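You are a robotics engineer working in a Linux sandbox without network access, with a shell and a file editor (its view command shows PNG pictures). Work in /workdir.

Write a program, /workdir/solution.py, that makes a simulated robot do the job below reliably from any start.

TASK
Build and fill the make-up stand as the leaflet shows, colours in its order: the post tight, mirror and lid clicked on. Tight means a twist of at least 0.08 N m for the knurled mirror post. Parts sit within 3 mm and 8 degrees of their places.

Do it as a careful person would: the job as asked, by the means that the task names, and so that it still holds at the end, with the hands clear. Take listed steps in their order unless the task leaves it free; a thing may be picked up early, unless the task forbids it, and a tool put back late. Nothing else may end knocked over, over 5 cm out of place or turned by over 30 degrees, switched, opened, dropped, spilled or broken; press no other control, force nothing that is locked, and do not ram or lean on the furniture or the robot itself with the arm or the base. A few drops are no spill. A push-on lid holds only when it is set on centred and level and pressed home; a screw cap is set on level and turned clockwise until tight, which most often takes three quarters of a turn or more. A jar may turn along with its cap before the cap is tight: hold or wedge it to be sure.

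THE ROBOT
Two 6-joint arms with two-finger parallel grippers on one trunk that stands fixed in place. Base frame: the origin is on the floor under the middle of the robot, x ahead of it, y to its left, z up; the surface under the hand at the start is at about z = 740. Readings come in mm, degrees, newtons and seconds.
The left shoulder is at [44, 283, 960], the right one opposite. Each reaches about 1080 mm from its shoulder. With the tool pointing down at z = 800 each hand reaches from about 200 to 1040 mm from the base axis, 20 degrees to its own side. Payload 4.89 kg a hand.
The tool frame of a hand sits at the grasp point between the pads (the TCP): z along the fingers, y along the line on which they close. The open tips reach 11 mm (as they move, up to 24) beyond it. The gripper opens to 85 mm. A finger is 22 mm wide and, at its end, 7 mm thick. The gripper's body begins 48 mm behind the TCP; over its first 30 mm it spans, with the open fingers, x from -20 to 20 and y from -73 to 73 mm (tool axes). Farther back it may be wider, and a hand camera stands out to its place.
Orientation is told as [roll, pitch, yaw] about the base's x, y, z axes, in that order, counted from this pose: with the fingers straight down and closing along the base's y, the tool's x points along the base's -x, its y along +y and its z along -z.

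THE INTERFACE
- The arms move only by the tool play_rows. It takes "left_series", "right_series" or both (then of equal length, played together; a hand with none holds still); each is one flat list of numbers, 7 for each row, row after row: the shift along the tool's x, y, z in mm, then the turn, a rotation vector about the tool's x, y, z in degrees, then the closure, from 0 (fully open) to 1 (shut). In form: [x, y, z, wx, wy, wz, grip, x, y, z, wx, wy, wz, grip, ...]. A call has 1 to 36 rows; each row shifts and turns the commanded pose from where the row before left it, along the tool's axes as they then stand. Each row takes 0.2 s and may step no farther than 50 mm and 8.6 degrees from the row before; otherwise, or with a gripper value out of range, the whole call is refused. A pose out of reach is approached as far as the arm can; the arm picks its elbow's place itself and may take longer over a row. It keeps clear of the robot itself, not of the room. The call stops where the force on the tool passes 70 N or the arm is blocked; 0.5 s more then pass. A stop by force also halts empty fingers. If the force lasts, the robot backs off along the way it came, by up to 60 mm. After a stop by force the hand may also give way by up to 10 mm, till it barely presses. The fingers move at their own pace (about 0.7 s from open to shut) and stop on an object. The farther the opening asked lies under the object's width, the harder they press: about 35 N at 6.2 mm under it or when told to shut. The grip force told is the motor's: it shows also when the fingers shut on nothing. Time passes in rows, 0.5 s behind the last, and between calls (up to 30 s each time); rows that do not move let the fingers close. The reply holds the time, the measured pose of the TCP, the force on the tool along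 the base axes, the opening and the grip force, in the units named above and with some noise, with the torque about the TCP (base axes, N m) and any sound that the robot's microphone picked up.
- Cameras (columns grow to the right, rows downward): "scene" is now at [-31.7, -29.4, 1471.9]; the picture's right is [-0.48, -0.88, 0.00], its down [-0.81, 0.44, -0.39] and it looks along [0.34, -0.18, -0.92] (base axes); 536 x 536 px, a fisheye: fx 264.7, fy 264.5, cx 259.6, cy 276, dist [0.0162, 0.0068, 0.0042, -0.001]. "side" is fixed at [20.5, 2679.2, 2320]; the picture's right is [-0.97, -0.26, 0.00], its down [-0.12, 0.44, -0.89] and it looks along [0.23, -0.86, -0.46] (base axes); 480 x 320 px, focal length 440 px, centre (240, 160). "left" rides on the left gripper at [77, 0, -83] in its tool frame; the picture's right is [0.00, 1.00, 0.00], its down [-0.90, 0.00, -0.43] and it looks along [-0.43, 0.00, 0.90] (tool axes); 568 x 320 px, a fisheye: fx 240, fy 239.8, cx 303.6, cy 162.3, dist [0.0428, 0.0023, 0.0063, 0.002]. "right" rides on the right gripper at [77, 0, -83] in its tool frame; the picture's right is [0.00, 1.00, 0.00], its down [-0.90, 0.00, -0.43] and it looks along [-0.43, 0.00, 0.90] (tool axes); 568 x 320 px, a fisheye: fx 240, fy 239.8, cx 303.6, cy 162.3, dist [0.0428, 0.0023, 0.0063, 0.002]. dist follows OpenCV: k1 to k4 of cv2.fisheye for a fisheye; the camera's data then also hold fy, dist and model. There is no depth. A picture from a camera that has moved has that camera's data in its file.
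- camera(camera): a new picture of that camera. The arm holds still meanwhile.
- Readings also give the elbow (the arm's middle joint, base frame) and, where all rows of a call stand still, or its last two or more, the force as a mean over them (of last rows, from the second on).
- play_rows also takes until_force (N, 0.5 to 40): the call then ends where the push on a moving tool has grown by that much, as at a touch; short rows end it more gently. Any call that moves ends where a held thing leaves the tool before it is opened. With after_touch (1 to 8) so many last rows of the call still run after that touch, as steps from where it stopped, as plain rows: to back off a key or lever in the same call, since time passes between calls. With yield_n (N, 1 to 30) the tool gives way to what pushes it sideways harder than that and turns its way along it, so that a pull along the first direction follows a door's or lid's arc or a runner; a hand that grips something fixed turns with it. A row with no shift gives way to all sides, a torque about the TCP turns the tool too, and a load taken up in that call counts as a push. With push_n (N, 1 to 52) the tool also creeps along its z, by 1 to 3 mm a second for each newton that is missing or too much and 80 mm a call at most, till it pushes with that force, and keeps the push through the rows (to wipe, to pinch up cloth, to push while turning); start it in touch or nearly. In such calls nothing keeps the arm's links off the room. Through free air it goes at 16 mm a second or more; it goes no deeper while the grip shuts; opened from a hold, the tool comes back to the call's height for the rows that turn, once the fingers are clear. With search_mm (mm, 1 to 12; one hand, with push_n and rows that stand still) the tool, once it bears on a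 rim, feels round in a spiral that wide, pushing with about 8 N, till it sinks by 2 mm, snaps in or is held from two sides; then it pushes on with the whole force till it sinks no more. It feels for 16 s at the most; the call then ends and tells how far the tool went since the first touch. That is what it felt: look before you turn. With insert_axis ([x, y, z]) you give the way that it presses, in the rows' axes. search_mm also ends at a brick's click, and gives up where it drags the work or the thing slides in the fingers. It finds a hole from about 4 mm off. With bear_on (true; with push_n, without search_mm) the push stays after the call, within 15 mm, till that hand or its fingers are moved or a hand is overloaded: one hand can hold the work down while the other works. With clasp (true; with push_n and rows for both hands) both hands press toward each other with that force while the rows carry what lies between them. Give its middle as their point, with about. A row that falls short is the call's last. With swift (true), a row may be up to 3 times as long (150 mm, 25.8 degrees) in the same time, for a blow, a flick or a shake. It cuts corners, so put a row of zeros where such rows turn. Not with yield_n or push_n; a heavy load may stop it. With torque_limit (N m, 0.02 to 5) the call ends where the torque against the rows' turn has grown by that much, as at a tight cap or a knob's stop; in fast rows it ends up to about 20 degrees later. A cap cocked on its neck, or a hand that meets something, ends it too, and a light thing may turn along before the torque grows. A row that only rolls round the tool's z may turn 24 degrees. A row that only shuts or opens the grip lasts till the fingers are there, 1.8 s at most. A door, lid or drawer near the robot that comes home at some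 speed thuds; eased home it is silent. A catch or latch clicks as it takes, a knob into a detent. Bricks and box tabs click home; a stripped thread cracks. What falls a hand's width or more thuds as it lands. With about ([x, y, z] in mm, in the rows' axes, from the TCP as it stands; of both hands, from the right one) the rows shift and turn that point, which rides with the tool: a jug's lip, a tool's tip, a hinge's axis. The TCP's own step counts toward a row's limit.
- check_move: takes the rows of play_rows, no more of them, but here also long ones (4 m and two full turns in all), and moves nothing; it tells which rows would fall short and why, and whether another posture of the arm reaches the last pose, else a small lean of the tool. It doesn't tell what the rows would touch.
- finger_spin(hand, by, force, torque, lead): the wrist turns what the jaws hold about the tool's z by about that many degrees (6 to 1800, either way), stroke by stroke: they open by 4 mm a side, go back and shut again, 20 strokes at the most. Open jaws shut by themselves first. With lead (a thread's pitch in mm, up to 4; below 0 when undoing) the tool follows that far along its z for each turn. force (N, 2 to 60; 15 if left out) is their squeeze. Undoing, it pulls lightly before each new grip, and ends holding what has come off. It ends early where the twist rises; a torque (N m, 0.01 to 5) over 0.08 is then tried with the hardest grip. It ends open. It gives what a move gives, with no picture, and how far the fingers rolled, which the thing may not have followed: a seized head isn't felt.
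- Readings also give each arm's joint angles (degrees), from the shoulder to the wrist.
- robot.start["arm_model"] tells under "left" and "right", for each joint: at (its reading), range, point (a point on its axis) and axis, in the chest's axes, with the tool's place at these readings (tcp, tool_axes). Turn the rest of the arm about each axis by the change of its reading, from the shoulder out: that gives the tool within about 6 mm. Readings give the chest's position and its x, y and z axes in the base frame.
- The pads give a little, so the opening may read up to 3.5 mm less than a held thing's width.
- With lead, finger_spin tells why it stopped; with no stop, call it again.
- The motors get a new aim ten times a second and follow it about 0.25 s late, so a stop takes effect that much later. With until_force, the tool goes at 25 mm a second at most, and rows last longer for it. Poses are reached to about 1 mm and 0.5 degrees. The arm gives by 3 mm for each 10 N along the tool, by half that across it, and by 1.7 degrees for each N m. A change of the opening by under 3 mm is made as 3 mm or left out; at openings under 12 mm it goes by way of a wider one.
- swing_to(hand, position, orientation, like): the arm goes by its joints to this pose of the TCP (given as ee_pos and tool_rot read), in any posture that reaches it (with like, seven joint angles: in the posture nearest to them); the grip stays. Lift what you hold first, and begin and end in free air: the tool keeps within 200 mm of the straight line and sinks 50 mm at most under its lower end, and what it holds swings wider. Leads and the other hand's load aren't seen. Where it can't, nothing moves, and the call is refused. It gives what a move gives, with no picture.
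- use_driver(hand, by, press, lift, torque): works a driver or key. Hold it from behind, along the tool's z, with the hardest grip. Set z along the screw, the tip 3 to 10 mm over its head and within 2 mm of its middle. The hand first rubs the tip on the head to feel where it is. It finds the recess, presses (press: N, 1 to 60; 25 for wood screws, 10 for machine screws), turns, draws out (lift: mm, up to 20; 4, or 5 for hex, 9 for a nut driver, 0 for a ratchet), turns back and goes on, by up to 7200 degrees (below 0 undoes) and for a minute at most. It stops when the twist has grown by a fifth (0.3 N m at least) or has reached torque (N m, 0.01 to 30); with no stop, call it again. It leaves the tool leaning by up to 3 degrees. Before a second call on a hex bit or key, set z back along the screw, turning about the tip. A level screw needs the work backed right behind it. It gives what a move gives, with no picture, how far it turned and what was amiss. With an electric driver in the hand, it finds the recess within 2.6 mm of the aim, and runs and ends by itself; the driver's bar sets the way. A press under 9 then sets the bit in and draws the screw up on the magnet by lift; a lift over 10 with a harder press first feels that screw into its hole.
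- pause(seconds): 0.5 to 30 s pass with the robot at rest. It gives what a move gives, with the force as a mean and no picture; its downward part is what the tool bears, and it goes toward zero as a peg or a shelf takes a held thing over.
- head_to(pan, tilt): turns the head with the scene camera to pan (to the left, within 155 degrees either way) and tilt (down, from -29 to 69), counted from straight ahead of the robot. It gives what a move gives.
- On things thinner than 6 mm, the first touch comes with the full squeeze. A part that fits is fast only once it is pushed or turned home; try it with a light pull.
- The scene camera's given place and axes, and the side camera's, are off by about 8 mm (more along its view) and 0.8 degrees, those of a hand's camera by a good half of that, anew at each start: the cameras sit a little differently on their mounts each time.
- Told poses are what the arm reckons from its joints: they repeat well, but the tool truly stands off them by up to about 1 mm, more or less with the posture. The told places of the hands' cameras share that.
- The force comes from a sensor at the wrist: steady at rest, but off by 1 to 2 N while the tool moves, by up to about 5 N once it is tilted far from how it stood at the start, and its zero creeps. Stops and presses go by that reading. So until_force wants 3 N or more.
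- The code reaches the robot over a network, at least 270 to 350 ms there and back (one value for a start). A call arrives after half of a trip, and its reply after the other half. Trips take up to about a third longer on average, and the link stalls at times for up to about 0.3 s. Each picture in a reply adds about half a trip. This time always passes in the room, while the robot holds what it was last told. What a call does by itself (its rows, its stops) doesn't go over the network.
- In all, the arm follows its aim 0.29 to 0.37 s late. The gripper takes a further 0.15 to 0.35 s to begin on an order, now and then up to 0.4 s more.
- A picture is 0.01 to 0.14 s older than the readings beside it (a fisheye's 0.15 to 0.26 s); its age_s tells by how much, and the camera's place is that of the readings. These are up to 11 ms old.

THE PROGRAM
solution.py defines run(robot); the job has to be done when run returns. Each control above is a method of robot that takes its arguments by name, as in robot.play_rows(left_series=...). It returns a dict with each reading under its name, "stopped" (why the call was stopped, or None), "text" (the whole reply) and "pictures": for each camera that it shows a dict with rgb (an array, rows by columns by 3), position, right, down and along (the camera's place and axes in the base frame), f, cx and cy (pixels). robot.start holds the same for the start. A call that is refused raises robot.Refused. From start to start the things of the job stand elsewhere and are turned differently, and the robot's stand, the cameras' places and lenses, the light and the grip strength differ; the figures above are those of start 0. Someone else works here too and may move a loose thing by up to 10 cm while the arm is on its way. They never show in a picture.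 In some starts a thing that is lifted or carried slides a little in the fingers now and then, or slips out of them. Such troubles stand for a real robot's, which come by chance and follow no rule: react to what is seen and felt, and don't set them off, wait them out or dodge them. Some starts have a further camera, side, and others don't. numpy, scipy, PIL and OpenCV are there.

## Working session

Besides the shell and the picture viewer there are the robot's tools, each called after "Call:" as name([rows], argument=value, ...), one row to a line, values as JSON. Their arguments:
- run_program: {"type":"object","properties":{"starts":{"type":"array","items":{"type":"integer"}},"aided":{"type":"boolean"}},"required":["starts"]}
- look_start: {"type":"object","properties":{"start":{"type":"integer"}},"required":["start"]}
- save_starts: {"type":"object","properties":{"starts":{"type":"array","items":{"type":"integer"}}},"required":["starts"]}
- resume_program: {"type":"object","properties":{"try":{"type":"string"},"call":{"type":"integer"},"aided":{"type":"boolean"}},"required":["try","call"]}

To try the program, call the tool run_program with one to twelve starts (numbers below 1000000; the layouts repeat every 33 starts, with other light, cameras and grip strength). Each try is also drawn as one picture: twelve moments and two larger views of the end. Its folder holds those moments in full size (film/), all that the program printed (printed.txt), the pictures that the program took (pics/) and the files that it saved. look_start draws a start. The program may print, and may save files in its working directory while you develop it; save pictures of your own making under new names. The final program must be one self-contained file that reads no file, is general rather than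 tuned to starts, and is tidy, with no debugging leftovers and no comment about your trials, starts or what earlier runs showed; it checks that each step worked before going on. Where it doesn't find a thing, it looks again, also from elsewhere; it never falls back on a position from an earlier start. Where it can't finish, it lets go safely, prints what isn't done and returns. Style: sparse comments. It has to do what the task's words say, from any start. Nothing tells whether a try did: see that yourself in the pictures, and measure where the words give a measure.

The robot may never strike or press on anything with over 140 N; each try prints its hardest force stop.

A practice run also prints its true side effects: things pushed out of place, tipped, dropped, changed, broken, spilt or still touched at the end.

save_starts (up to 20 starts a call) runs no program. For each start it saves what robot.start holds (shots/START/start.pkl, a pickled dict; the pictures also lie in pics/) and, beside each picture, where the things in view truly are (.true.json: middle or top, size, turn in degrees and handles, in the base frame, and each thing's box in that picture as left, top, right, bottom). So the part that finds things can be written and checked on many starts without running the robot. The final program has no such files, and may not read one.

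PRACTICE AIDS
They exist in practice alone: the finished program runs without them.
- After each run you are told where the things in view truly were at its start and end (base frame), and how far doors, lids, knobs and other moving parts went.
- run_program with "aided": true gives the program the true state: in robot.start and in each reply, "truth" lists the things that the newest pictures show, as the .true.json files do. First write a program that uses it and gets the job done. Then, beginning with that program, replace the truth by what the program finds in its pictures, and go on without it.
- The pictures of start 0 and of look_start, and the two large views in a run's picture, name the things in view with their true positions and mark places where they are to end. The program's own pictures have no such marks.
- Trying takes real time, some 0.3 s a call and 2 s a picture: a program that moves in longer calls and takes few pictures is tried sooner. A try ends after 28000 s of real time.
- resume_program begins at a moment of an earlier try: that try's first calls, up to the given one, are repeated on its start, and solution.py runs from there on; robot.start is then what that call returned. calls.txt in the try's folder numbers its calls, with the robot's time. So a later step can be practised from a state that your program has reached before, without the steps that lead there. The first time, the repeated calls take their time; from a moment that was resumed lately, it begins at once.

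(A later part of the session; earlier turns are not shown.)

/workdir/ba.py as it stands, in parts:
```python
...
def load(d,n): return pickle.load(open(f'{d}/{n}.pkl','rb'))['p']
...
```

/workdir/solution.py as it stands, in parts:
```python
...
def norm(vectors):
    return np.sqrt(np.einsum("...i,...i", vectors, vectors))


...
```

Call:
run_program(starts=[300,301,302,303,304,305,306,307,308,309])

```text
start 300: the program ran to its end; ended at 1893 s after 631 calls; force stops 0; side effects: none; picture: runs/040_start300/film.png
truly, at the start (base frame, mm): bamboo stand base middle [813.0, 169.0, 755.0], turned -178.0 degrees; long divider middle [1003.0, 386.0, 763.0], turned -76.0 degrees; short divider middle [950.0, 414.0, 763.0], turned -76.0 degrees; short divider middle [906.0, 403.0, 763.0], turned -76.0 degrees; short divider middle [864.0, 393.0, 763.0], turned -76.0 degrees; black brush cup middle [649.0, 351.0, 783.0], turned -174.0 degrees; teal cotton pot middle [1044.0, -193.0, 768.0], turned 66.0 degrees; red lipstick middle [922.0, -312.0, 776.0], turned 131.0 degrees; red nail polish middle [808.0, -171.0, 776.0], turned -54.0 degrees; orange lipstick middle [733.0, 30.0, 776.0], turned 60.0 degrees; orange nail polish middle [790.0, -264.0, 776.0], turned 11.0 degrees; pink lipstick middle [851.0, -410.0, 776.0], turned -62.0 degrees; pink nail polish middle [682.0, -274.0, 776.0], turned 65.0 degrees; purple lipstick middle [671.0, -57.0, 776.0], turned 176.0 degrees; purple nail polish middle [886.0, -128.0, 776.0], turned 56.0 degrees; knurled mirror post middle [612.0, 84.0, 751.0], turned 146.0 degrees
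truly, at the end (base frame, mm): bamboo stand base middle [809.0, 175.0, 755.0], turned -178.0 degrees; long divider middle [808.0, 205.0, 769.0], turned 2.0 degrees; short divider middle [808.0, 205.0, 769.0], turned -88.0 degrees; short divider middle [844.0, 206.0, 769.0], turned -88.0 degrees; short divider middle [772.0, 204.0, 769.0], turned -88.0 degrees; black brush cup middle [918.0, 140.0, 796.0], turned 159.0 degrees; teal cotton pot middle [702.0, 131.0, 781.0], turned 77.0 degrees; red lipstick middle [861.0, 226.0, 790.0], turned 101.0 degrees; red nail polish middle [863.0, 189.0, 790.0], turned -74.0 degrees; orange lipstick middle [825.0, 224.0, 790.0], turned 33.0 degrees; orange nail polish middle [825.0, 189.0, 790.0], turned 3.0 degrees; pink lipstick middle [788.0, 223.0, 790.0], turned -7.0 degrees; pink nail polish middle [790.0, 187.0, 790.0], turned 59.0 degrees; purple lipstick middle [755.0, 222.0, 790.0], turned 78.0 degrees; purple nail polish middle [754.0, 185.0, 790.0], turned 39.0 degrees; knurled mirror post middle [811.0, 125.0, 791.0], turned 148.0 degrees

start 301: the program ran to its end; ended at 2072 s after 727 calls; force stops 0; side effects: none; picture: runs/040_start301/film.png
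truly, at the start (base frame, mm): bamboo stand base middle [809.0, -67.0, 755.0], turned -169.0 degrees; long divider middle [941.0, 288.0, 763.0], turned -70.0 degrees; short divider middle [885.0, 311.0, 763.0], turned -70.0 degrees; short divider middle [843.0, 295.0, 763.0], turned -70.0 degrees; short divider middle [802.0, 280.0, 763.0], turned -70.0 degrees; black brush cup middle [642.0, 371.0, 783.0], turned -110.0 degrees; teal cotton pot middle [701.0, -234.0, 768.0], turned -65.0 degrees; red lipstick middle [705.0, -363.0, 776.0], turned -164.0 degrees; red nail polish middle [788.0, -208.0, 776.0], turned -157.0 degrees; orange lipstick middle [606.0, -92.0, 776.0], turned -20.0 degrees; orange nail polish middle [1008.0, -342.0, 776.0], turned -171.0 degrees; pink lipstick middle [875.0, -347.0, 776.0], turned 8.0 degrees; pink nail polish middle [829.0, -447.0, 776.0], turned 60.0 degrees; purple lipstick middle [628.0, 166.0, 776.0], turned -78.0 degrees; purple nail polish middle [821.0, -293.0, 776.0], turned 5.0 degrees; knurled mirror post middle [686.0, 97.0, 751.0], turned -79.0 degrees
truly, at the end (base frame, mm): bamboo stand base middle [795.0, -59.0, 755.0], turned -169.0 degrees; long divider middle [790.0, -30.0, 769.0], turned 11.0 degrees; short divider middle [789.0, -30.0, 769.0], turned -79.0 degrees; short divider middle [825.0, -23.0, 769.0], turned -79.0 degrees; short divider middle [754.0, -37.0, 769.0], turned -79.0 degrees; black brush cup middle [908.0, -78.0, 796.0], turned -103.0 degrees; teal cotton pot middle [696.0, -119.0, 781.0], turned -62.0 degrees; red lipstick middle [838.0, -1.0, 790.0], turned 116.0 degrees; red nail polish middle [845.0, -38.0, 790.0], turned 140.0 degrees; orange lipstick middle [803.0,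 -10.0, 790.0], turned -106.0 degrees; orange nail polish middle [809.0, -44.0, 790.0], turned 151.0 degrees; pink lipstick middle [767.0, -15.0, 790.0], turned -26.0 degrees; pink nail polish middle [775.0, -51.0, 790.0], turned 30.0 degrees; purple lipstick middle [733.0, -23.0, 790.0], turned -51.0 degrees; purple nail polish middle [740.0, -58.0, 790.0], turned -10.0 degrees; knurled mirror post middle [805.0, -108.0, 791.0], turned -144.0 degrees

start 302: the program ran to its end; ended at 1821 s after 606 calls; force stops 0; side effects: none; picture: runs/040_start302/film.png
truly, at the start (base frame, mm): bamboo stand base middle [762.0, 194.0, 755.0], turned -3.0 degrees; long divider middle [962.0, 385.0, 763.0], turned -105.0 degrees; short divider middle [928.0, 435.0, 763.0], turned -105.0 degrees; short divider middle [885.0, 446.0, 763.0], turned -105.0 degrees; short divider middle [843.0, 457.0, 763.0], turned -105.0 degrees; black brush cup middle [739.0, 360.0, 783.0], turned -16.0 degrees; teal cotton pot middle [970.0, 175.0, 768.0], turned 55.0 degrees; red lipstick middle [709.0, -226.0, 776.0], turned 146.0 degrees; red nail polish middle [946.0, -161.0, 776.0], turned -60.0 degrees; orange lipstick middle [661.0, -362.0, 776.0], turned 96.0 degrees; orange nail polish middle [822.0, -236.0, 776.0], turned -117.0 degrees; pink lipstick middle [655.0, -268.0, 776.0], turned -171.0 degrees; pink nail polish middle [815.0, -331.0, 776.0], turned 4.0 degrees; purple lipstick middle [750.0, -309.0, 776.0], turned 152.0 degrees; purple nail polish middle [956.0, -85.0, 776.0], turned 160.0 degrees; knurled mirror post middle [702.0, 5.0, 751.0], turned 131.0 degrees
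truly, at the end (base frame, mm): bamboo stand base middle [758.0, 190.0, 755.0], turned -3.0 degrees; long divider middle [756.0, 159.0, 769.0], turned 177.0 degrees; short divider middle [757.0, 160.0, 769.0], turned -93.0 degrees; short divider middle [721.0, 161.0, 769.0], turned -93.0 degrees; short divider middle [792.0, 158.0, 769.0], turned -93.0 degrees; black brush cup middle [652.0, 235.0, 796.0], turned -28.0 degrees; teal cotton pot middle [868.0, 225.0, 781.0], turned 175.0 degrees; red lipstick middle [702.0, 144.0, 790.0], turned -163.0 degrees; red nail polish middle [704.0, 180.0, 790.0], turned 10.0 degrees; orange lipstick middle [738.0, 142.0, 790.0], turned 148.0 degrees; orange nail polish middle [741.0, 178.0, 790.0], turned -19.0 degrees; pink lipstick middle [774.0, 142.0, 790.0], turned -87.0 degrees; pink nail polish middle [776.0, 176.0, 790.0], turned 89.0 degrees; purple lipstick middle [809.0, 139.0, 790.0], turned 175.0 degrees; purple nail polish middle [811.0, 174.0, 790.0], turned -176.0 degrees; knurled mirror post middle [760.0, 240.0, 791.0], turned 156.0 degrees

start 303: the program ran to its end; ended at 1708 s after 575 calls; force stops 0; side effects: none; picture: runs/040_start303/film.png
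truly, at the start (base frame, mm): bamboo stand base middle [917.0, 49.0, 755.0], turned -19.0 degrees; long divider middle [967.0, 333.0, 763.0], turned -94.0 degrees; short divider middle [925.0, 376.0, 763.0], turned -94.0 degrees; short divider middle [880.0, 379.0, 763.0], turned -94.0 degrees; short divider middle [837.0, 382.0, 763.0], turned -94.0 degrees; black brush cup middle [739.0, 472.0, 783.0], turned -52.0 degrees; teal cotton pot middle [885.0, -276.0, 768.0], turned -177.0 degrees; red lipstick middle [716.0, -132.0, 776.0], turned -158.0 degrees; red nail polish middle [777.0, -357.0, 776.0], turned -145.0 degrees; orange lipstick middle [873.0, -99.0, 776.0], turned 109.0 degrees; orange nail polish middle [947.0, -294.0, 776.0], turned 26.0 degrees; pink lipstick middle [894.0, -431.0, 776.0], turned 39.0 degrees; pink nail polish middle [820.0, -116.0, 776.0], turned 26.0 degrees; purple lipstick middle [1040.0, -246.0, 776.0], turned -154.0 degrees; purple nail polish middle [808.0, -438.0, 776.0], turned -143.0 degrees; knurled mirror post middle [736.0, 216.0, 751.0], turned -93.0 degrees
truly, at the end (base frame, mm): bamboo stand base middle [808.0, 31.0, 755.0], turned -20.0 degrees; long divider middle [798.0, 3.0, 769.0], turned 161.0 degrees; short divider middle [798.0, 3.0, 769.0], turned -109.0 degrees; short divider middle [764.0, 15.0, 769.0], turned -109.0 degrees; short divider middle [832.0, -9.0, 769.0], turned -109.0 degrees; black brush cup middle [720.0, 105.0, 796.0], turned -61.0 degrees; teal cotton pot middle [924.0, 33.0, 781.0], turned -110.0 degrees; red lipstick middle [741.0, 4.0, 790.0], turned -123.0 degrees; red nail polish middle [753.0, 37.0, 790.0], turned -70.0 degrees; orange lipstick middle [775.0, -7.0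, 790.0], turned 124.0 degrees; orange nail polish middle [786.0, 26.0, 790.0], turned 65.0 degrees; pink lipstick middle [809.0, -20.0, 790.0], turned 75.0 degrees; pink nail polish middle [821.0, 13.0, 790.0], turned 91.0 degrees; purple lipstick middle [843.0, -32.0, 790.0], turned -36.0 degrees; purple nail polish middle [855.0, 2.0, 790.0], turned 3.0 degrees; knurled mirror post middle [825.0, 78.0, 791.0], turned -158.0 degrees

start 304: the program ran to its end; ended at 1807 s after 616 calls; force stops 0; side effects: none; picture: runs/040_start304/film.png
truly, at the start (base frame, mm): bamboo stand base middle [939.0, -90.0, 755.0], turned -104.0 degrees; long divider middle [936.0, 248.0, 763.0], turned -72.0 degrees; short divider middle [881.0, 271.0, 763.0], turned -72.0 degrees; short divider middle [838.0, 257.0, 763.0], turned -72.0 degrees; short divider middle [797.0, 243.0, 763.0], turned -72.0 degrees; black brush cup middle [774.0, -24.0, 783.0], turned -135.0 degrees; teal cotton pot middle [706.0, -332.0, 768.0], turned -102.0 degrees; red lipstick middle [823.0, -501.0, 776.0], turned 146.0 degrees; red nail polish middle [929.0, -306.0, 776.0], turned -95.0 degrees; orange lipstick middle [801.0, -228.0, 776.0], turned -109.0 degrees; orange nail polish middle [709.0, -178.0, 776.0], turned 59.0 degrees; pink lipstick middle [665.0, -262.0, 776.0], turned -45.0 degrees; pink nail polish middle [766.0, -148.0, 776.0], turned 117.0 degrees; purple lipstick middle [725.0, -542.0, 776.0], turned 27.0 degrees; purple nail polish middle [674.0, -503.0, 776.0], turned -35.0 degrees; knurled mirror post middle [604.0, -180.0, 751.0], turned -147.0 degrees
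truly, at the end (base frame, mm): bamboo stand base middle [815.0, -43.0, 755.0], turned -58.0 degrees; long divider middle [789.0, -59.0, 769.0], turned -58.0 degrees; short divider middle [790.0, -59.0, 769.0], turned 32.0 degrees; short divider middle [771.0, -29.0, 769.0], turned 32.0 degrees; short divider middle [809.0, -89.0, 769.0], turned 32.0 degrees; black brush cup middle [791.0, 69.0, 796.0], turned -133.0 degrees; teal cotton pot middle [905.0, -114.0, 781.0], turned -108.0 degrees; red lipstick middle [746.0, -23.0, 790.0], turned -174.0 degrees; red nail polish middle [776.0, -4.0, 790.0], turned -68.0 degrees; orange lipstick middle [766.0, -53.0, 790.0], turned -128.0 degrees; orange nail polish middle [795.0, -34.0, 790.0], turned 49.0 degrees; pink lipstick middle [784.0, -84.0, 790.0], turned -65.0 degrees; pink nail polish middle [813.0, -65.0, 790.0], turned 140.0 degrees; purple lipstick middle [803.0, -113.0, 790.0], turned 29.0 degrees; purple nail polish middle [834.0, -97.0, 790.0], turned 85.0 degrees; knurled mirror post middle [857.0, -17.0, 791.0], turned 177.0 degrees

start 305: the program ran to its end; ended at 1984 s after 678 calls; force stops 0; side effects: none; picture: runs/040_start305/film.png
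truly, at the start (base frame, mm): bamboo stand base middle [852.0, 97.0, 755.0], turned 37.0 degrees; long divider middle [890.0, 405.0, 763.0], turned -94.0 degrees; short divider middle [847.0, 447.0, 763.0], turned -94.0 degrees; short divider middle [802.0, 450.0, 763.0], turned -94.0 degrees; short divider middle [759.0, 453.0, 763.0], turned -94.0 degrees; black brush cup middle [661.0, 311.0, 783.0], turned 63.0 degrees; teal cotton pot middle [894.0, -247.0, 768.0], turned 8.0 degrees; red lipstick middle [658.0, -118.0, 776.0], turned 68.0 degrees; red nail polish middle [911.0, -368.0, 776.0], turned -89.0 degrees; orange lipstick middle [656.0, 146.0, 776.0], turned 47.0 degrees; orange nail polish middle [796.0, -125.0, 776.0], turned 173.0 degrees; pink lipstick middle [727.0, -316.0, 776.0], turned -107.0 degrees; pink nail polish middle [962.0, -80.0, 776.0], turned 94.0 degrees; purple lipstick middle [730.0, -270.0, 776.0], turned -115.0 degrees; purple nail polish middle [606.0, -46.0, 776.0], turned -122.0 degrees; knurled mirror post middle [1046.0, 343.0, 751.0], turned 73.0 degrees
truly, at the end (base frame, mm): bamboo stand base middle [841.0, 106.0, 755.0], turned 36.0 degrees; long divider middle [858.0, 82.0, 769.0], turned -144.0 degrees; short divider middle [858.0, 82.0, 769.0], turned 126.0 degrees; short divider middle [829.0, 60.0, 769.0], turned 126.0 degrees; short divider middle [888.0, 103.0, 769.0], turned 126.0 degrees; black brush cup middle [730.0, 75.0, 796.0], turned 72.0 degrees; teal cotton pot middle [905.0, 202.0, 781.0], turned 25.0 degrees; red lipstick middle [824.0, 36.0, 790.0], turned 65.0 degrees; red nail polish middle [804.0, 65.0, 790.0], turned -130.0 degrees; orange lipstick middle [853.0, 56.0, 790.0], turned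 55.0 degrees; orange nail polish middle [834.0, 87.0, 790.0], turned -126.0 degrees; pink lipstick middle [883.0, 77.0, 790.0], turned -136.0 degrees; pink nail polish middle [861.0, 108.0, 790.0], turned -121.0 degrees; purple lipstick middle [911.0, 98.0, 790.0], turned -40.0 degrees; purple nail polish middle [892.0, 128.0, 790.0], turned -153.0 degrees; knurled mirror post middle [811.0, 146.0, 791.0], turned 153.0 degrees

start 306: the program ran to its end; ended at 2853 s after 1048 calls; force stops 0; side effects: none; picture: runs/040_start306/film.png
truly, at the start (base frame, mm): bamboo stand base middle [807.0, 51.0, 755.0], turned -93.0 degrees; long divider middle [876.0, 361.0, 763.0], turned -79.0 degrees; short divider middle [824.0, 391.0, 763.0], turned -79.0 degrees; short divider middle [780.0, 382.0, 763.0], turned -79.0 degrees; short divider middle [737.0, 374.0, 763.0], turned -79.0 degrees; black brush cup middle [663.0, 127.0, 783.0], turned -83.0 degrees; teal cotton pot middle [985.0, -211.0, 768.0], turned -170.0 degrees; red lipstick middle [779.0, -137.0, 776.0], turned -45.0 degrees; red nail polish middle [710.0, -248.0, 776.0], turned 168.0 degrees; orange lipstick middle [806.0, -420.0, 776.0], turned -156.0 degrees; orange nail polish middle [821.0, -285.0, 776.0], turned -5.0 degrees; pink lipstick middle [617.0, -42.0, 776.0], turned -60.0 degrees; pink nail polish middle [812.0, -223.0, 776.0], turned 75.0 degrees; purple lipstick middle [869.0, -341.0, 776.0], turned 97.0 degrees; purple nail polish middle [1019.0, 23.0, 776.0], turned 159.0 degrees; knurled mirror post middle [984.0, 118.0, 752.0], turned 137.0 degrees
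truly, at the end (base frame, mm): bamboo stand base middle [796.0, 54.0, 755.0], turned -92.0 degrees; long divider middle [767.0, 55.0, 769.0], turned -92.0 degrees; short divider middle [767.0, 55.0, 769.0], turned -2.0 degrees; short divider middle [767.0, 91.0, 769.0], turned -2.0 degrees; short divider middle [765.0, 19.0, 769.0], turned -2.0 degrees; black brush cup middle [840.0, 160.0, 796.0], turned -94.0 degrees; teal cotton pot middle [833.0, -55.0, 781.0], turned -164.0 degrees; red lipstick middle [751.0, 109.0, 790.0], turned 179.0 degrees; red nail polish middle [786.0, 107.0, 790.0], turned 175.0 degrees; orange lipstick middle [750.0, 73.0, 790.0], turned -101.0 degrees; orange nail polish middle [785.0, 72.0, 790.0], turned 1.0 degrees; pink lipstick middle [748.0, 37.0, 790.0], turned -42.0 degrees; pink nail polish middle [783.0, 36.0, 790.0], turned 61.0 degrees; purple lipstick middle [747.0, 2.0, 790.0], turned 50.0 degrees; purple nail polish middle [783.0, -1.0, 790.0], turned -170.0 degrees; knurled mirror post middle [846.0, 53.0, 791.0], turned 89.0 degrees

start 307: the program ran to its end; ended at 1777 s after 615 calls; force stops 0; side effects: none; picture: runs/040_start307/film.png
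truly, at the start (base frame, mm): bamboo stand base middle [813.0, -48.0, 755.0], turned -91.0 degrees; long divider middle [965.0, 202.0, 763.0], turned -101.0 degrees; short divider middle [928.0, 250.0, 763.0], turned -101.0 degrees; short divider middle [884.0, 259.0, 763.0], turned -101.0 degrees; short divider middle [842.0, 267.0, 763.0], turned -101.0 degrees; black brush cup middle [642.0, 189.0, 783.0], turned -167.0 degrees; teal cotton pot middle [667.0, -48.0, 768.0], turned -171.0 degrees; red lipstick middle [657.0, -298.0, 776.0], turned 46.0 degrees; red nail polish middle [821.0, -396.0, 776.0], turned 143.0 degrees; orange lipstick middle [775.0, -265.0, 776.0], turned -94.0 degrees; orange nail polish middle [848.0, -282.0, 776.0], turned 106.0 degrees; pink lipstick middle [694.0, -236.0, 776.0], turned -19.0 degrees; pink nail polish middle [932.0, 63.0, 776.0], turned -169.0 degrees; purple lipstick middle [1059.0, -326.0, 776.0], turned 27.0 degrees; purple nail polish middle [607.0, -272.0, 776.0], turned 77.0 degrees; knurled mirror post middle [650.0, 81.0, 752.0], turned 162.0 degrees
truly, at the end (base frame, mm): bamboo stand base middle [804.0, -48.0, 755.0], turned -92.0 degrees; long divider middle [774.0, -47.0, 769.0], turned -92.0 degrees; short divider middle [774.0, -47.0, 769.0], turned 178.0 degrees; short divider middle [775.0, -11.0, 769.0], turned 178.0 degrees; short divider middle [773.0, -83.0, 769.0], turned 179.0 degrees; black brush cup middle [846.0, 59.0, 796.0], turned 175.0 degrees; teal cotton pot middle [840.0, -157.0, 781.0], turned -149.0 degrees; red lipstick middle [756.0, 7.0, 790.0], turned 39.0 degrees; red nail polish middle [793.0, 7.0, 790.0], turned 150.0 degrees; orange lipstick middle [756.0, -29.0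, 790.0], turned -59.0 degrees; orange nail polish middle [792.0, -30.0, 790.0], turned 98.0 degrees; pink lipstick middle [755.0, -65.0, 790.0], turned 19.0 degrees; pink nail polish middle [791.0, -66.0, 790.0], turned -157.0 degrees; purple lipstick middle [755.0, -100.0, 790.0], turned 93.0 degrees; purple nail polish middle [790.0, -101.0, 790.0], turned 139.0 degrees; knurled mirror post middle [854.0, -49.0, 791.0], turned -1.0 degrees

start 308: the program ran to its end; ended at 1852 s after 631 calls; force stops 0; side effects: none; picture: runs/040_start308/film.png
truly, at the start (base frame, mm): bamboo stand base middle [788.0, -34.0, 755.0], turned -91.0 degrees; long divider middle [790.0, 224.0, 763.0], turned -91.0 degrees; short divider middle [746.0, 264.0, 763.0], turned -91.0 degrees; short divider middle [701.0, 265.0, 763.0], turned -91.0 degrees; short divider middle [658.0, 266.0, 763.0], turned -91.0 degrees; black brush cup middle [908.0, 163.0, 783.0], turned -23.0 degrees; teal cotton pot middle [988.0, -334.0, 768.0], turned -59.0 degrees; red lipstick middle [783.0, -239.0, 776.0], turned 44.0 degrees; red nail polish middle [933.0, -223.0, 776.0], turned 45.0 degrees; orange lipstick middle [746.0, -454.0, 776.0], turned -158.0 degrees; orange nail polish middle [675.0, -433.0, 776.0], turned -20.0 degrees; pink lipstick middle [854.0, -234.0, 776.0], turned -165.0 degrees; pink nail polish middle [929.0, 13.0, 776.0], turned 161.0 degrees; purple lipstick middle [639.0, -193.0, 776.0], turned -19.0 degrees; purple nail polish middle [612.0, -23.0, 776.0], turned 171.0 degrees; knurled mirror post middle [766.0, 364.0, 752.0], turned -4.0 degrees
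truly, at the end (base frame, mm): bamboo stand base middle [783.0, -29.0, 755.0], turned -97.0 degrees; long divider middle [753.0, -26.0, 769.0], turned -97.0 degrees; short divider middle [754.0, -26.0, 769.0], turned -7.0 degrees; short divider middle [758.0, 10.0, 769.0], turned -7.0 degrees; short divider middle [749.0, -62.0, 769.0], turned -7.0 degrees; black brush cup middle [836.0, 73.0, 796.0], turned -47.0 degrees; teal cotton pot middle [810.0, -142.0, 781.0], turned -49.0 degrees; red lipstick middle [741.0, 28.0, 790.0], turned 30.0 degrees; red nail polish middle [777.0, 25.0, 790.0], turned 55.0 degrees; orange lipstick middle [737.0, -6.0, 790.0], turned 161.0 degrees; orange nail polish middle [773.0, -10.0, 790.0], turned -10.0 degrees; pink lipstick middle [734.0, -42.0, 790.0], turned 138.0 degrees; pink nail polish middle [769.0, -46.0, 790.0], turned -173.0 degrees; purple lipstick middle [728.0, -79.0, 790.0], turned 12.0 degrees; purple nail polish middle [765.0, -83.0, 790.0], turned -160.0 degrees; knurled mirror post middle [833.0, -35.0, 791.0], turned 153.0 degrees

start 309: the program ran to its end; ended at 2114 s after 737 calls; force stops 0; side effects: none; picture: runs/040_start309/film.png
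truly, at the start (base frame, mm): bamboo stand base middle [784.0, 40.0, 755.0], turned -87.0 degrees; long divider middle [905.0, 285.0, 763.0], turned -90.0 degrees; short divider middle [860.0, 325.0, 763.0], turned -90.0 degrees; short divider middle [815.0, 325.0, 763.0], turned -90.0 degrees; short divider middle [772.0, 325.0, 763.0], turned -90.0 degrees; black brush cup middle [641.0, 101.0, 783.0], turned -115.0 degrees; teal cotton pot middle [936.0, -68.0, 768.0], turned -66.0 degrees; red lipstick middle [617.0, -189.0, 776.0], turned -103.0 degrees; red nail polish middle [769.0, -300.0, 776.0], turned -86.0 degrees; orange lipstick middle [878.0, -421.0, 776.0], turned 179.0 degrees; orange nail polish middle [745.0, -202.0, 776.0], turned 12.0 degrees; pink lipstick middle [1025.0, -305.0, 776.0], turned -109.0 degrees; pink nail polish middle [615.0, -28.0, 776.0], turned -109.0 degrees; purple lipstick middle [656.0, -303.0, 776.0], turned 86.0 degrees; purple nail polish middle [870.0, -372.0, 776.0], turned -48.0 degrees; knurled mirror post middle [803.0, 472.0, 751.0], turned 84.0 degrees
truly, at the end (base frame, mm): bamboo stand base middle [784.0, 36.0, 755.0], turned -89.0 degrees; long divider middle [754.0, 35.0, 769.0], turned -89.0 degrees; short divider middle [754.0, 35.0, 769.0], turned -179.0 degrees; short divider middle [753.0, 71.0, 769.0], turned -179.0 degrees; short divider middle [755.0, -1.0, 769.0], turned -178.0 degrees; black brush cup middle [821.0, 145.0, 796.0], turned -58.0 degrees; teal cotton pot middle [826.0, -71.0, 781.0], turned -54.0 degrees; red lipstick middle [735.0, 88.0, 790.0], turned -91.0 degrees; red nail polish middle [771.0, 89.0, 790.0], turned -75.0 degrees; orange lipstick middle [736.0, 53.0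, 790.0], turned 147.0 degrees; orange nail polish middle [772.0, 53.0, 790.0], turned 5.0 degrees; pink lipstick middle [737.0, 16.0, 790.0], turned -65.0 degrees; pink nail polish middle [772.0, 18.0, 790.0], turned -77.0 degrees; purple lipstick middle [737.0, -19.0, 790.0], turned 50.0 degrees; purple nail polish middle [774.0, -19.0, 790.0], turned 12.0 degrees; knurled mirror post middle [834.0, 37.0, 791.0], turned -31.0 degrees
```

```bash
cd /workdir; ls runs/040_start300 runs/040_start300/film; ls runs/040_start300/pics | tail -8; head -c 600 runs/040_start300/printed.txt; for d in runs/040_*; do echo "$d printed: $(wc -c < $d/printed.txt)"; done; sed -n 1,8p runs/040_start300/calls.txt; grep -c . runs/040_start300/calls.txt; grep -n "finger_spin" runs/040_*/calls.txt | cut -c1-120; grep -n "^RING_Y\|^FRAME_Y\|^ROWS\|^COLUMNS\|^POST\|RING_Y," solution.py | head; grep -n "def lay_out" -A16 solution.py
```

```text
runs/040_start300:
calls.txt
film
film.png
pics
printed.txt
solution.py

runs/040_start300/film:
00_0s.png
01_45s.png
02_117s.png
03_189s.png
04_277s.png
05_402s.png
06_626s.png
07_939s.png
08_1222s.png
09_1427s.png
10_1674s.png
11_1893s.png
676_left.json
676_left.png
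681_left.json
681_left.png
684_left.json
684_left.png
687_left.json
687_left.png
runs/040_start300 printed: 0
runs/040_start301 printed: 0
runs/040_start302 printed: 0
runs/040_start303 printed: 0
runs/040_start304 printed: 0
runs/040_start305 printed: 0
runs/040_start306 printed: 0
runs/040_start307 printed: 0
runs/040_start308 printed: 0
runs/040_start309 printed: 0
1 2.9 s play_rows
2 4.6 s play_rows
3 5.9 s play_rows
4 6.3 s camera
5 9.1 s play_rows
6 10.4 s play_rows
7 10.8 s camera
8 15.7 s play_rows
631
runs/040_start300/calls.txt:253:253 890.2 s finger_spin
runs/040_start300/calls.txt:254:254 912.3 s finger_spin
runs/040_start301/calls.txt:312:312 1026.2 s finger_spin
runs/040_start301/calls.txt:313:313 1048.0 s finger_spin
runs/040_start302/calls.txt:282:282 951.5 s finger_spin
runs/040_start302/calls.txt:283:283 974.1 s finger_spin
runs/040_start303/calls.txt:269:269 927.5 s finger_spin
runs/040_start303/calls.txt:270:270 948.9 s finger_spin
runs/040_start304/calls.txt:310:310 1062.0 s finger_spin
runs/040_start305/calls.txt:272:272 942.3 s finger_spin
runs/040_start306/calls.txt:258:258 875.6 s finger_spin
runs/040_start306/calls.txt:259:259 896.9 s finger_spin
runs/040_start307/calls.txt:296:296 990.5 s finger_spin
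runs/040_start307/calls.txt:297:297 1011.9 s finger_spin
runs/040_start308/calls.txt:303:303 1023.8 s finger_spin
runs/040_start309/calls.txt:256:256 906.1 s finger_spin
250:COLUMNS, ROWS = (-54, -18, 18, 54), {"polish": FRAME_Y + 18, "lipstick": FRAME_Y - 18}
1930:        seats["cup"] = Seat(standing(-108, RING_Y, 0, PLATE), base, 6)
1931:        seats["pot"] = Seat(standing(108, RING_Y, 0, PLATE), base, 6)
1922:    def lay_out(self, orders):
1923-        """The parts' places, in the order of the leaflet's steps."""
1924-        things, base = self.world.things, self.world.base
1925-        seats = {"long divider": Seat(standing(0, FRAME_Y, 0, PLATE), base, FRAME_DEPTH)}
1926-        for name, x in zip(("first", "second", "third"), (0, -36, 36)):
1927-            seats[name + " short divider"] = Seat(standing(x, FRAME_Y, 90, PLATE), base, 30)
1928-        seats["post"] = Seat(standing(0, STUD_Y, 0, PLATE), base, 10, 4)
1929-        seats["mirror"] = Seat(standing(0, STUD_Y, 0, PLATE + 62.5), base, 13, 3)
1930-        seats["cup"] = Seat(standing(-108, RING_Y, 0, PLATE), base, 6)
1931-        seats["pot"] = Seat(standing(108, RING_Y, 0, PLATE), base, 6)
1932-        seats["lid"] = Seat(standing(0, 0, 0, 50), things["pot"], 5, 1.5)
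1933-        for row, y in ROWS.items():
1934-            for hue, x in zip(orders[row], COLUMNS):
1935-                seats[f"{hue} {row}"] = Seat(standing(x, y, 0, PLATE), base, 30)
1936-        self.seats = {things[name]: seat for name, seat in seats.items()}
1937-
1938-    @staticmethod
```

```bash
cd /workdir; grep -n "FRAME_Y.*=\|STUD_Y.*=" solution.py | head -3; cat > offs.py <<'E'
"""offs.py file : offsets of the true end places; order: base(x y yaw) long 3 shorts cup pot (lip pol)x4 post"""
import sys,numpy as np
F,R,S=-29.5,40,50
P=dict(long=(0,F),s1=(0,F),s2=(-36,F),s3=(36,F),cup=(-108,R),pot=(108,R))
for c,u in zip(('red','ora','pin','pur'),(-54,-18,18,54)): P[c+'L']=(u,F-18);P[c+'P']=(u,F+18)
P['post']=(0,S);N=list(P);Q=np.array(list(P.values()),float)
for l in open(sys.argv[1]):
    v=np.array(l.split(),float);s,b,yaw,p=int(v[0]),v[1:3],v[3],v[4:].reshape(-1,2)
    fixed=[0,1,2,3,14]
    def loc(a):
        c,n=np.cos(np.radians(a)),np.sin(np.radians(a));return (p-b)@np.array([[c,-n],[n,c]])
    a=min(np.arange(yaw-.5,yaw+.51,.05),key=lambda a:((loc(a)-Q)[[0,1,2,3,4,5,14]]**2).sum())
    e=np.linalg.norm(loc(a)-Q,axis=1);k=np.argsort(-e)[:3]
    print(s,'worst',[(N[i],round(float(e[i]),1)) for i in k])
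E
cat > e040.txt <<'E'
300 809 175 -178 808 205 808 205 844 206 772 204 918 140 702 131 861 226 863 189 825 224 825 189 788 223 790 187 755 222 754 185 811 125
301 795 -59 -169 790 -30 789 -30 825 -23 754 -37 908 -78 696 -119 838 -1 845 -38 803 -10 809 -44 767 -15 775 -51 733 -23 740 -58 805 -108
302 758 190 -3 756 159 757 160 721 161 792 158 652 235 868 225 702 144 704 180 738 142 741 178 774 142 776 176 809 139 811 174 760 240
303 808 31 -20 798 3 798 3 764 15 832 -9 720 105 924 33 741 4 753 37 775 -7 786 26 809 -20 821 13 843 -32 855 2 825 78
304 815 -43 -58 789 -59 790 -59 771 -29 809 -89 791 69 905 -114 746 -23 776 -4 766 -53 795 -34 784 -84 813 -65 803 -113 834 -97 857 -17
305 841 106 36 858 82 858 82 829 60 888 103 730 75 905 202 824 36 804 65 853 56 834 87 883 77 861 108 911 98 892 128 811 146
306 796 54 -92 767 55 767 55 767 91 765 19 840 160 833 -55 751 109 786 107 750 73 785 72 748 37 783 36 747 2 783 -1 846 53
307 804 -48 -92 774 -47 774 -47 775 -11 773 -83 846 59 840 -157 756 7 793 7 756 -29 792 -30 755 -65 791 -66 755 -100 790 -101 854 -49
308 783 -29 -97 753 -26 754 -26 758 10 749 -62 836 73 810 -142 741 28 777 25 737 -6 773 -10 734 -42 769 -46 728 -79 765 -83 833 -35
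309 784 36 -89 754 35 754 35 753 71 755 -1 821 145 826 -71 735 88 771 89 736 53 772 53 737 16 772 18 737 -19 774 -19 834 37
E
python offs.py e040.txt
cat > ends.py <<'E'
import sys,glob,cv2,numpy as np
run=sys.argv[1];tiles=[]
for d in sorted(glob.glob(f'runs/{run}_*')):
    fs=sorted((f for f in glob.glob(d+'/pics/*.png') if 'scene' not in f),key=lambda f:int(f.split('/')[-1].split('_')[0]))
    row=[]
    for f in (fs[-3],fs[-1]):
        im=cv2.imread(f)[0:290,130:450];cv2.putText(im,d[-3:]+' '+f.split('/')[-1][:-4],(4,14),0,.45,(0,255,255),1);row.append(im)
    tiles.append(np.hstack(row))
while len(tiles)%2: tiles.append(0*tiles[0])
rows=[np.hstack(tiles[i:i+2]) for i in range(0,len(tiles),2)]
cv2.imwrite('/tmp/m1.png',np.vstack(rows[:3]))
if len(rows)>3: cv2.imwrite('/tmp/m2.png',np.vstack(rows[3:]))
E
python ends.py 040
```

```text
249:PLATE, FRAME_DEPTH, FRAME_Y, STUD_Y, RING_Y = 14.0, 16.0, -30.0, 50.0, 40.0
300 worst [('purL', 2.4), ('oraP', 2.4), ('pinL', 1.7)]
301 worst [('redL', 1.5), ('pinL', 1.5), ('oraP', 1.5)]
302 worst [('purP', 2.1), ('oraP', 2.0), ('pinP', 1.8)]
303 worst [('redP', 1.3), ('oraP', 1.2), ('pinP', 1.1)]
304 worst [('purP', 2.1), ('pinP', 1.9), ('pot', 1.3)]
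305 worst [('purL', 2.1), ('oraL', 1.7), ('pinP', 1.5)]
306 worst [('purP', 1.4), ('redP', 1.3), ('oraL', 1.0)]
307 worst [('redL', 2.0), ('redP', 1.2), ('purP', 1.2)]
308 worst [('redL', 2.7), ('purL', 2.5), ('purP', 1.8)]
309 worst [('pinP', 1.0), ('pinL', 0.8), ('redL', 0.8)]
```

View /tmp/m1.png

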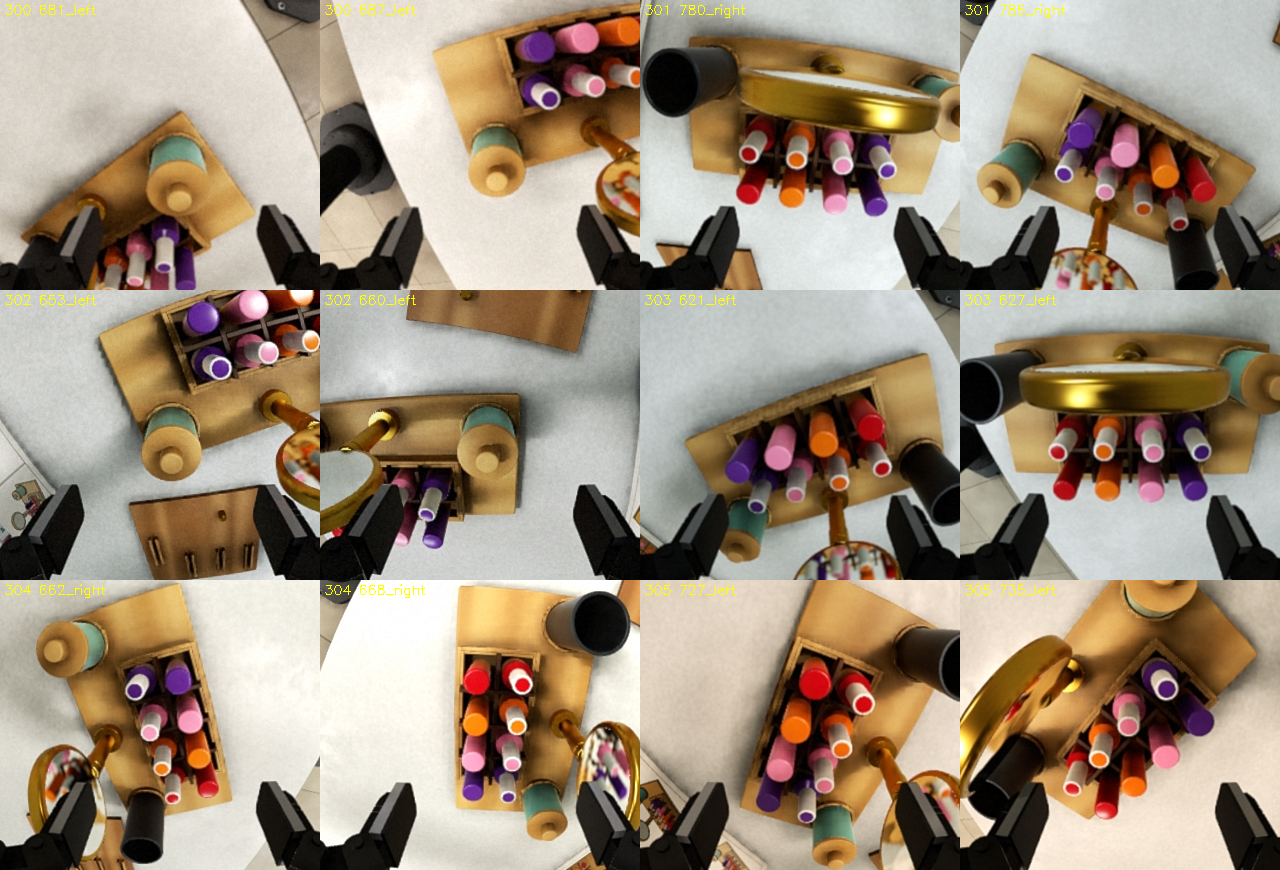

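View /tmp/m2.png

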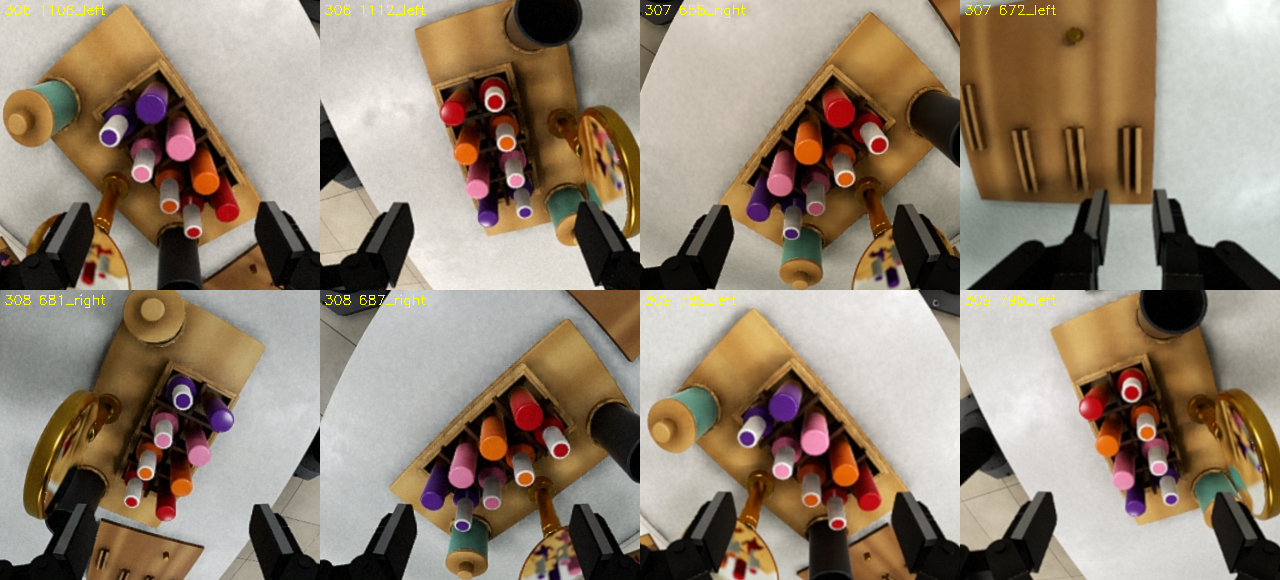

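```bash
cd /workdir; sed -i 's/F,R,S=-29.5/F,R,S=-30/' offs.py; python offs.py e040.txt; python - <<'E'
import glob,cv2,numpy as np,json
rows=[]
for s in (300,302,305,307,308):
    fs=sorted((f for f in glob.glob(f'runs/040_start{s}/pics/*.png') if 'scene' not in f),key=lambda f:int(f.split('/')[-1].split('_')[0]))
    v=[l.split() for l in open('e040.txt') if l.startswith(str(s))][0];cup=np.array([float(v[12]),float(v[13]),838])
    c=[]
    for f in fs[-22:]:
        j=json.load(open(f[:-3]+'json'));d=cup-np.array(j['position']);x,y,z=(d@np.array(j[k]) for k in ('right','down','along'))
        th=np.arctan2(np.hypot(x,y),z);r=np.hypot(x,y);u,w=j['cx']+240*th*x/r,j['cy']+240*th*y/r
        if 60<u<508 and 30<w<215: c.append((f,int(u),int(w)))
    row=[]
    for f,u,w in c[-2:]:
        im=cv2.copyMakeBorder(cv2.imread(f),80,80,80,80,0)[w+16:w+144,u+16:u+144];im=cv2.resize((255*(im/255)**.55).astype('u1'),(256,256));cv2.putText(im,f'{s} '+f.split('/')[-1][:-4],(4,14),0,.5,(0,255,255),1);row.append(im)
    while len(row)<2: row.append(np.zeros((256,256,3),'u1'))
    rows.append(np.vstack(row))
cv2.imwrite('/tmp/m.png',np.hstack(rows))
E
```

```text
300 worst [('purL', 2.1), ('oraP', 2.0), ('pinL', 1.4)]
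301 worst [('oraL', 1.7), ('oraP', 1.4), ('pinL', 1.3)]
302 worst [('oraP', 1.8), ('purP', 1.6), ('pinP', 1.3)]
303 worst [('oraL', 1.2), ('oraP', 1.1), ('pot', 1.0)]
304 worst [('purP', 1.9), ('pinP', 1.4), ('pot', 1.3)]
305 worst [('purL', 2.1), ('pinP', 2.0), ('oraL', 1.8)]
306 worst [('purP', 1.6), ('oraL', 1.5), ('redP', 1.4)]
307 worst [('redL', 1.6), ('cup', 1.0), ('pot', 1.0)]
308 worst [('redL', 2.5), ('purL', 2.3), ('purP', 1.9)]
309 worst [('pinL', 1.0), ('purP', 1.0), ('redL', 0.9)]
```

View /tmp/m.png

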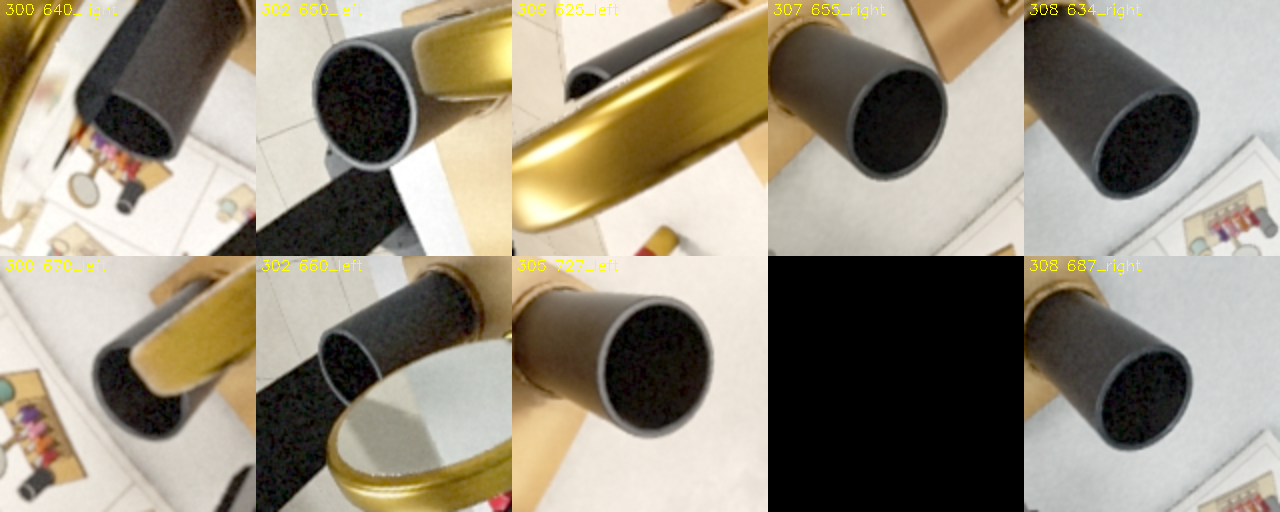

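View /workdir/runs/040_start306/film.png

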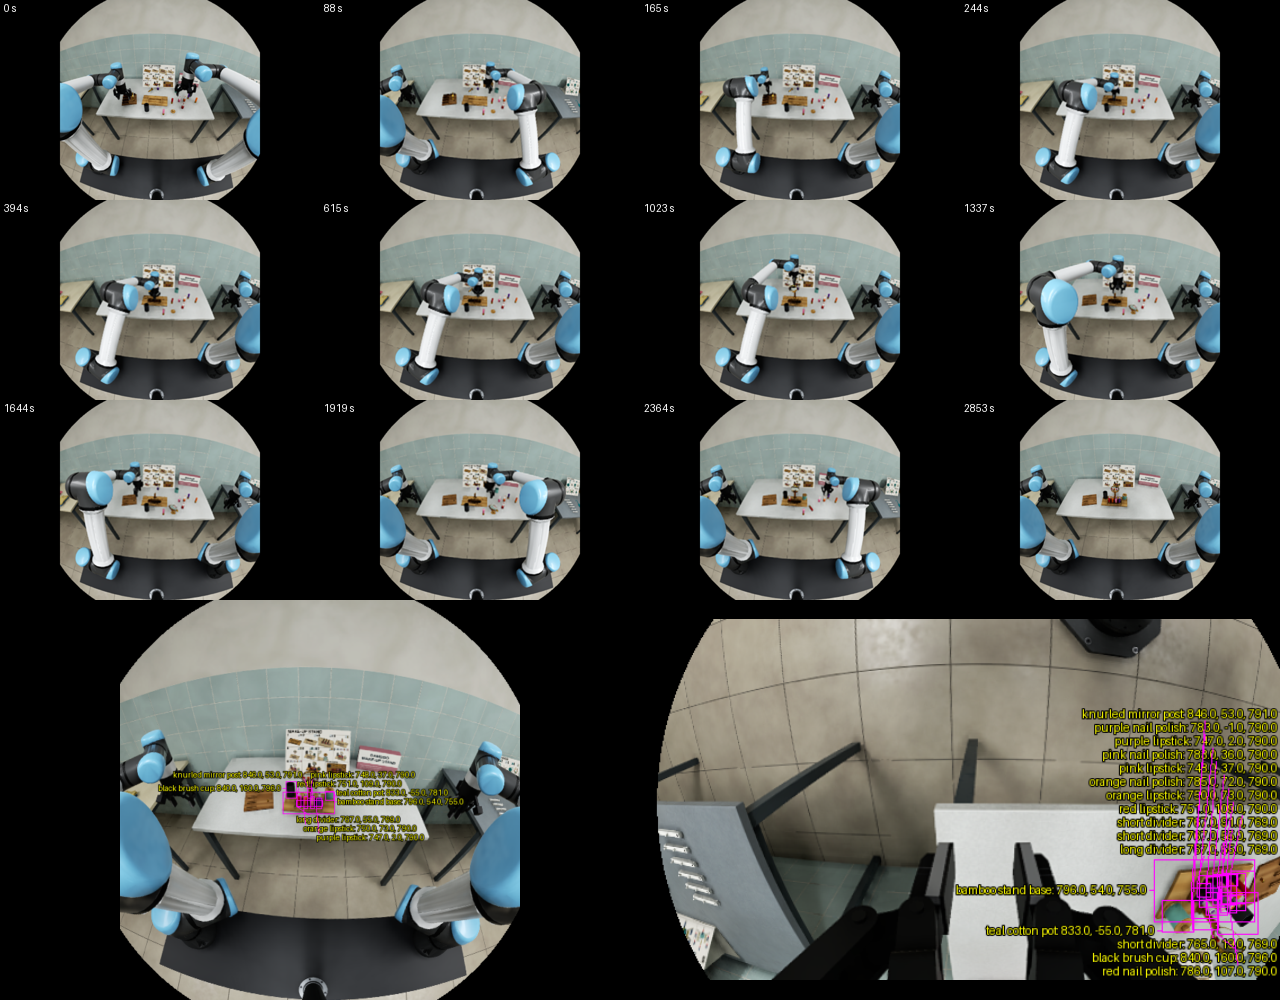

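```bash
cd /workdir; cat > strip.py <<'E'
"""strip.py try from to [every] : hand pictures by number"""
import sys,glob,cv2,numpy as np,json
d='runs/'+sys.argv[1];a,b=int(sys.argv[2]),int(sys.argv[3]);ev=int(sys.argv[4]) if len(sys.argv)>4 else 1
n=lambda f:int(f.split('/')[-1].split('_')[0])
fs=[f for f in sorted(glob.glob(d+'/pics/*.png'),key=n) if a<=n(f)<=b and 'scene' not in f][::ev][:48];T=[]
for f in fs:
    im=cv2.resize(cv2.imread(f)[:,90:510],(210,160),interpolation=cv2.INTER_AREA);cv2.putText(im,f.split('/')[-1][:-4],(2,11),0,.4,(0,0,255),1);T.append(im)
while len(T)%6: T.append(0*T[0])
cv2.imwrite('/tmp/m.png',np.vstack([np.hstack(T[i:i+6]) for i in range(0,len(T),6)]));print(len(fs))
E
awk '$2>890 && $2<2150' runs/040_start306/calls.txt | sed -n '1p;$p'; python strip.py 040_start306 300 860 2
```

```text
259 896.9 s finger_spin
762 2149.8 s play_rows
48
```

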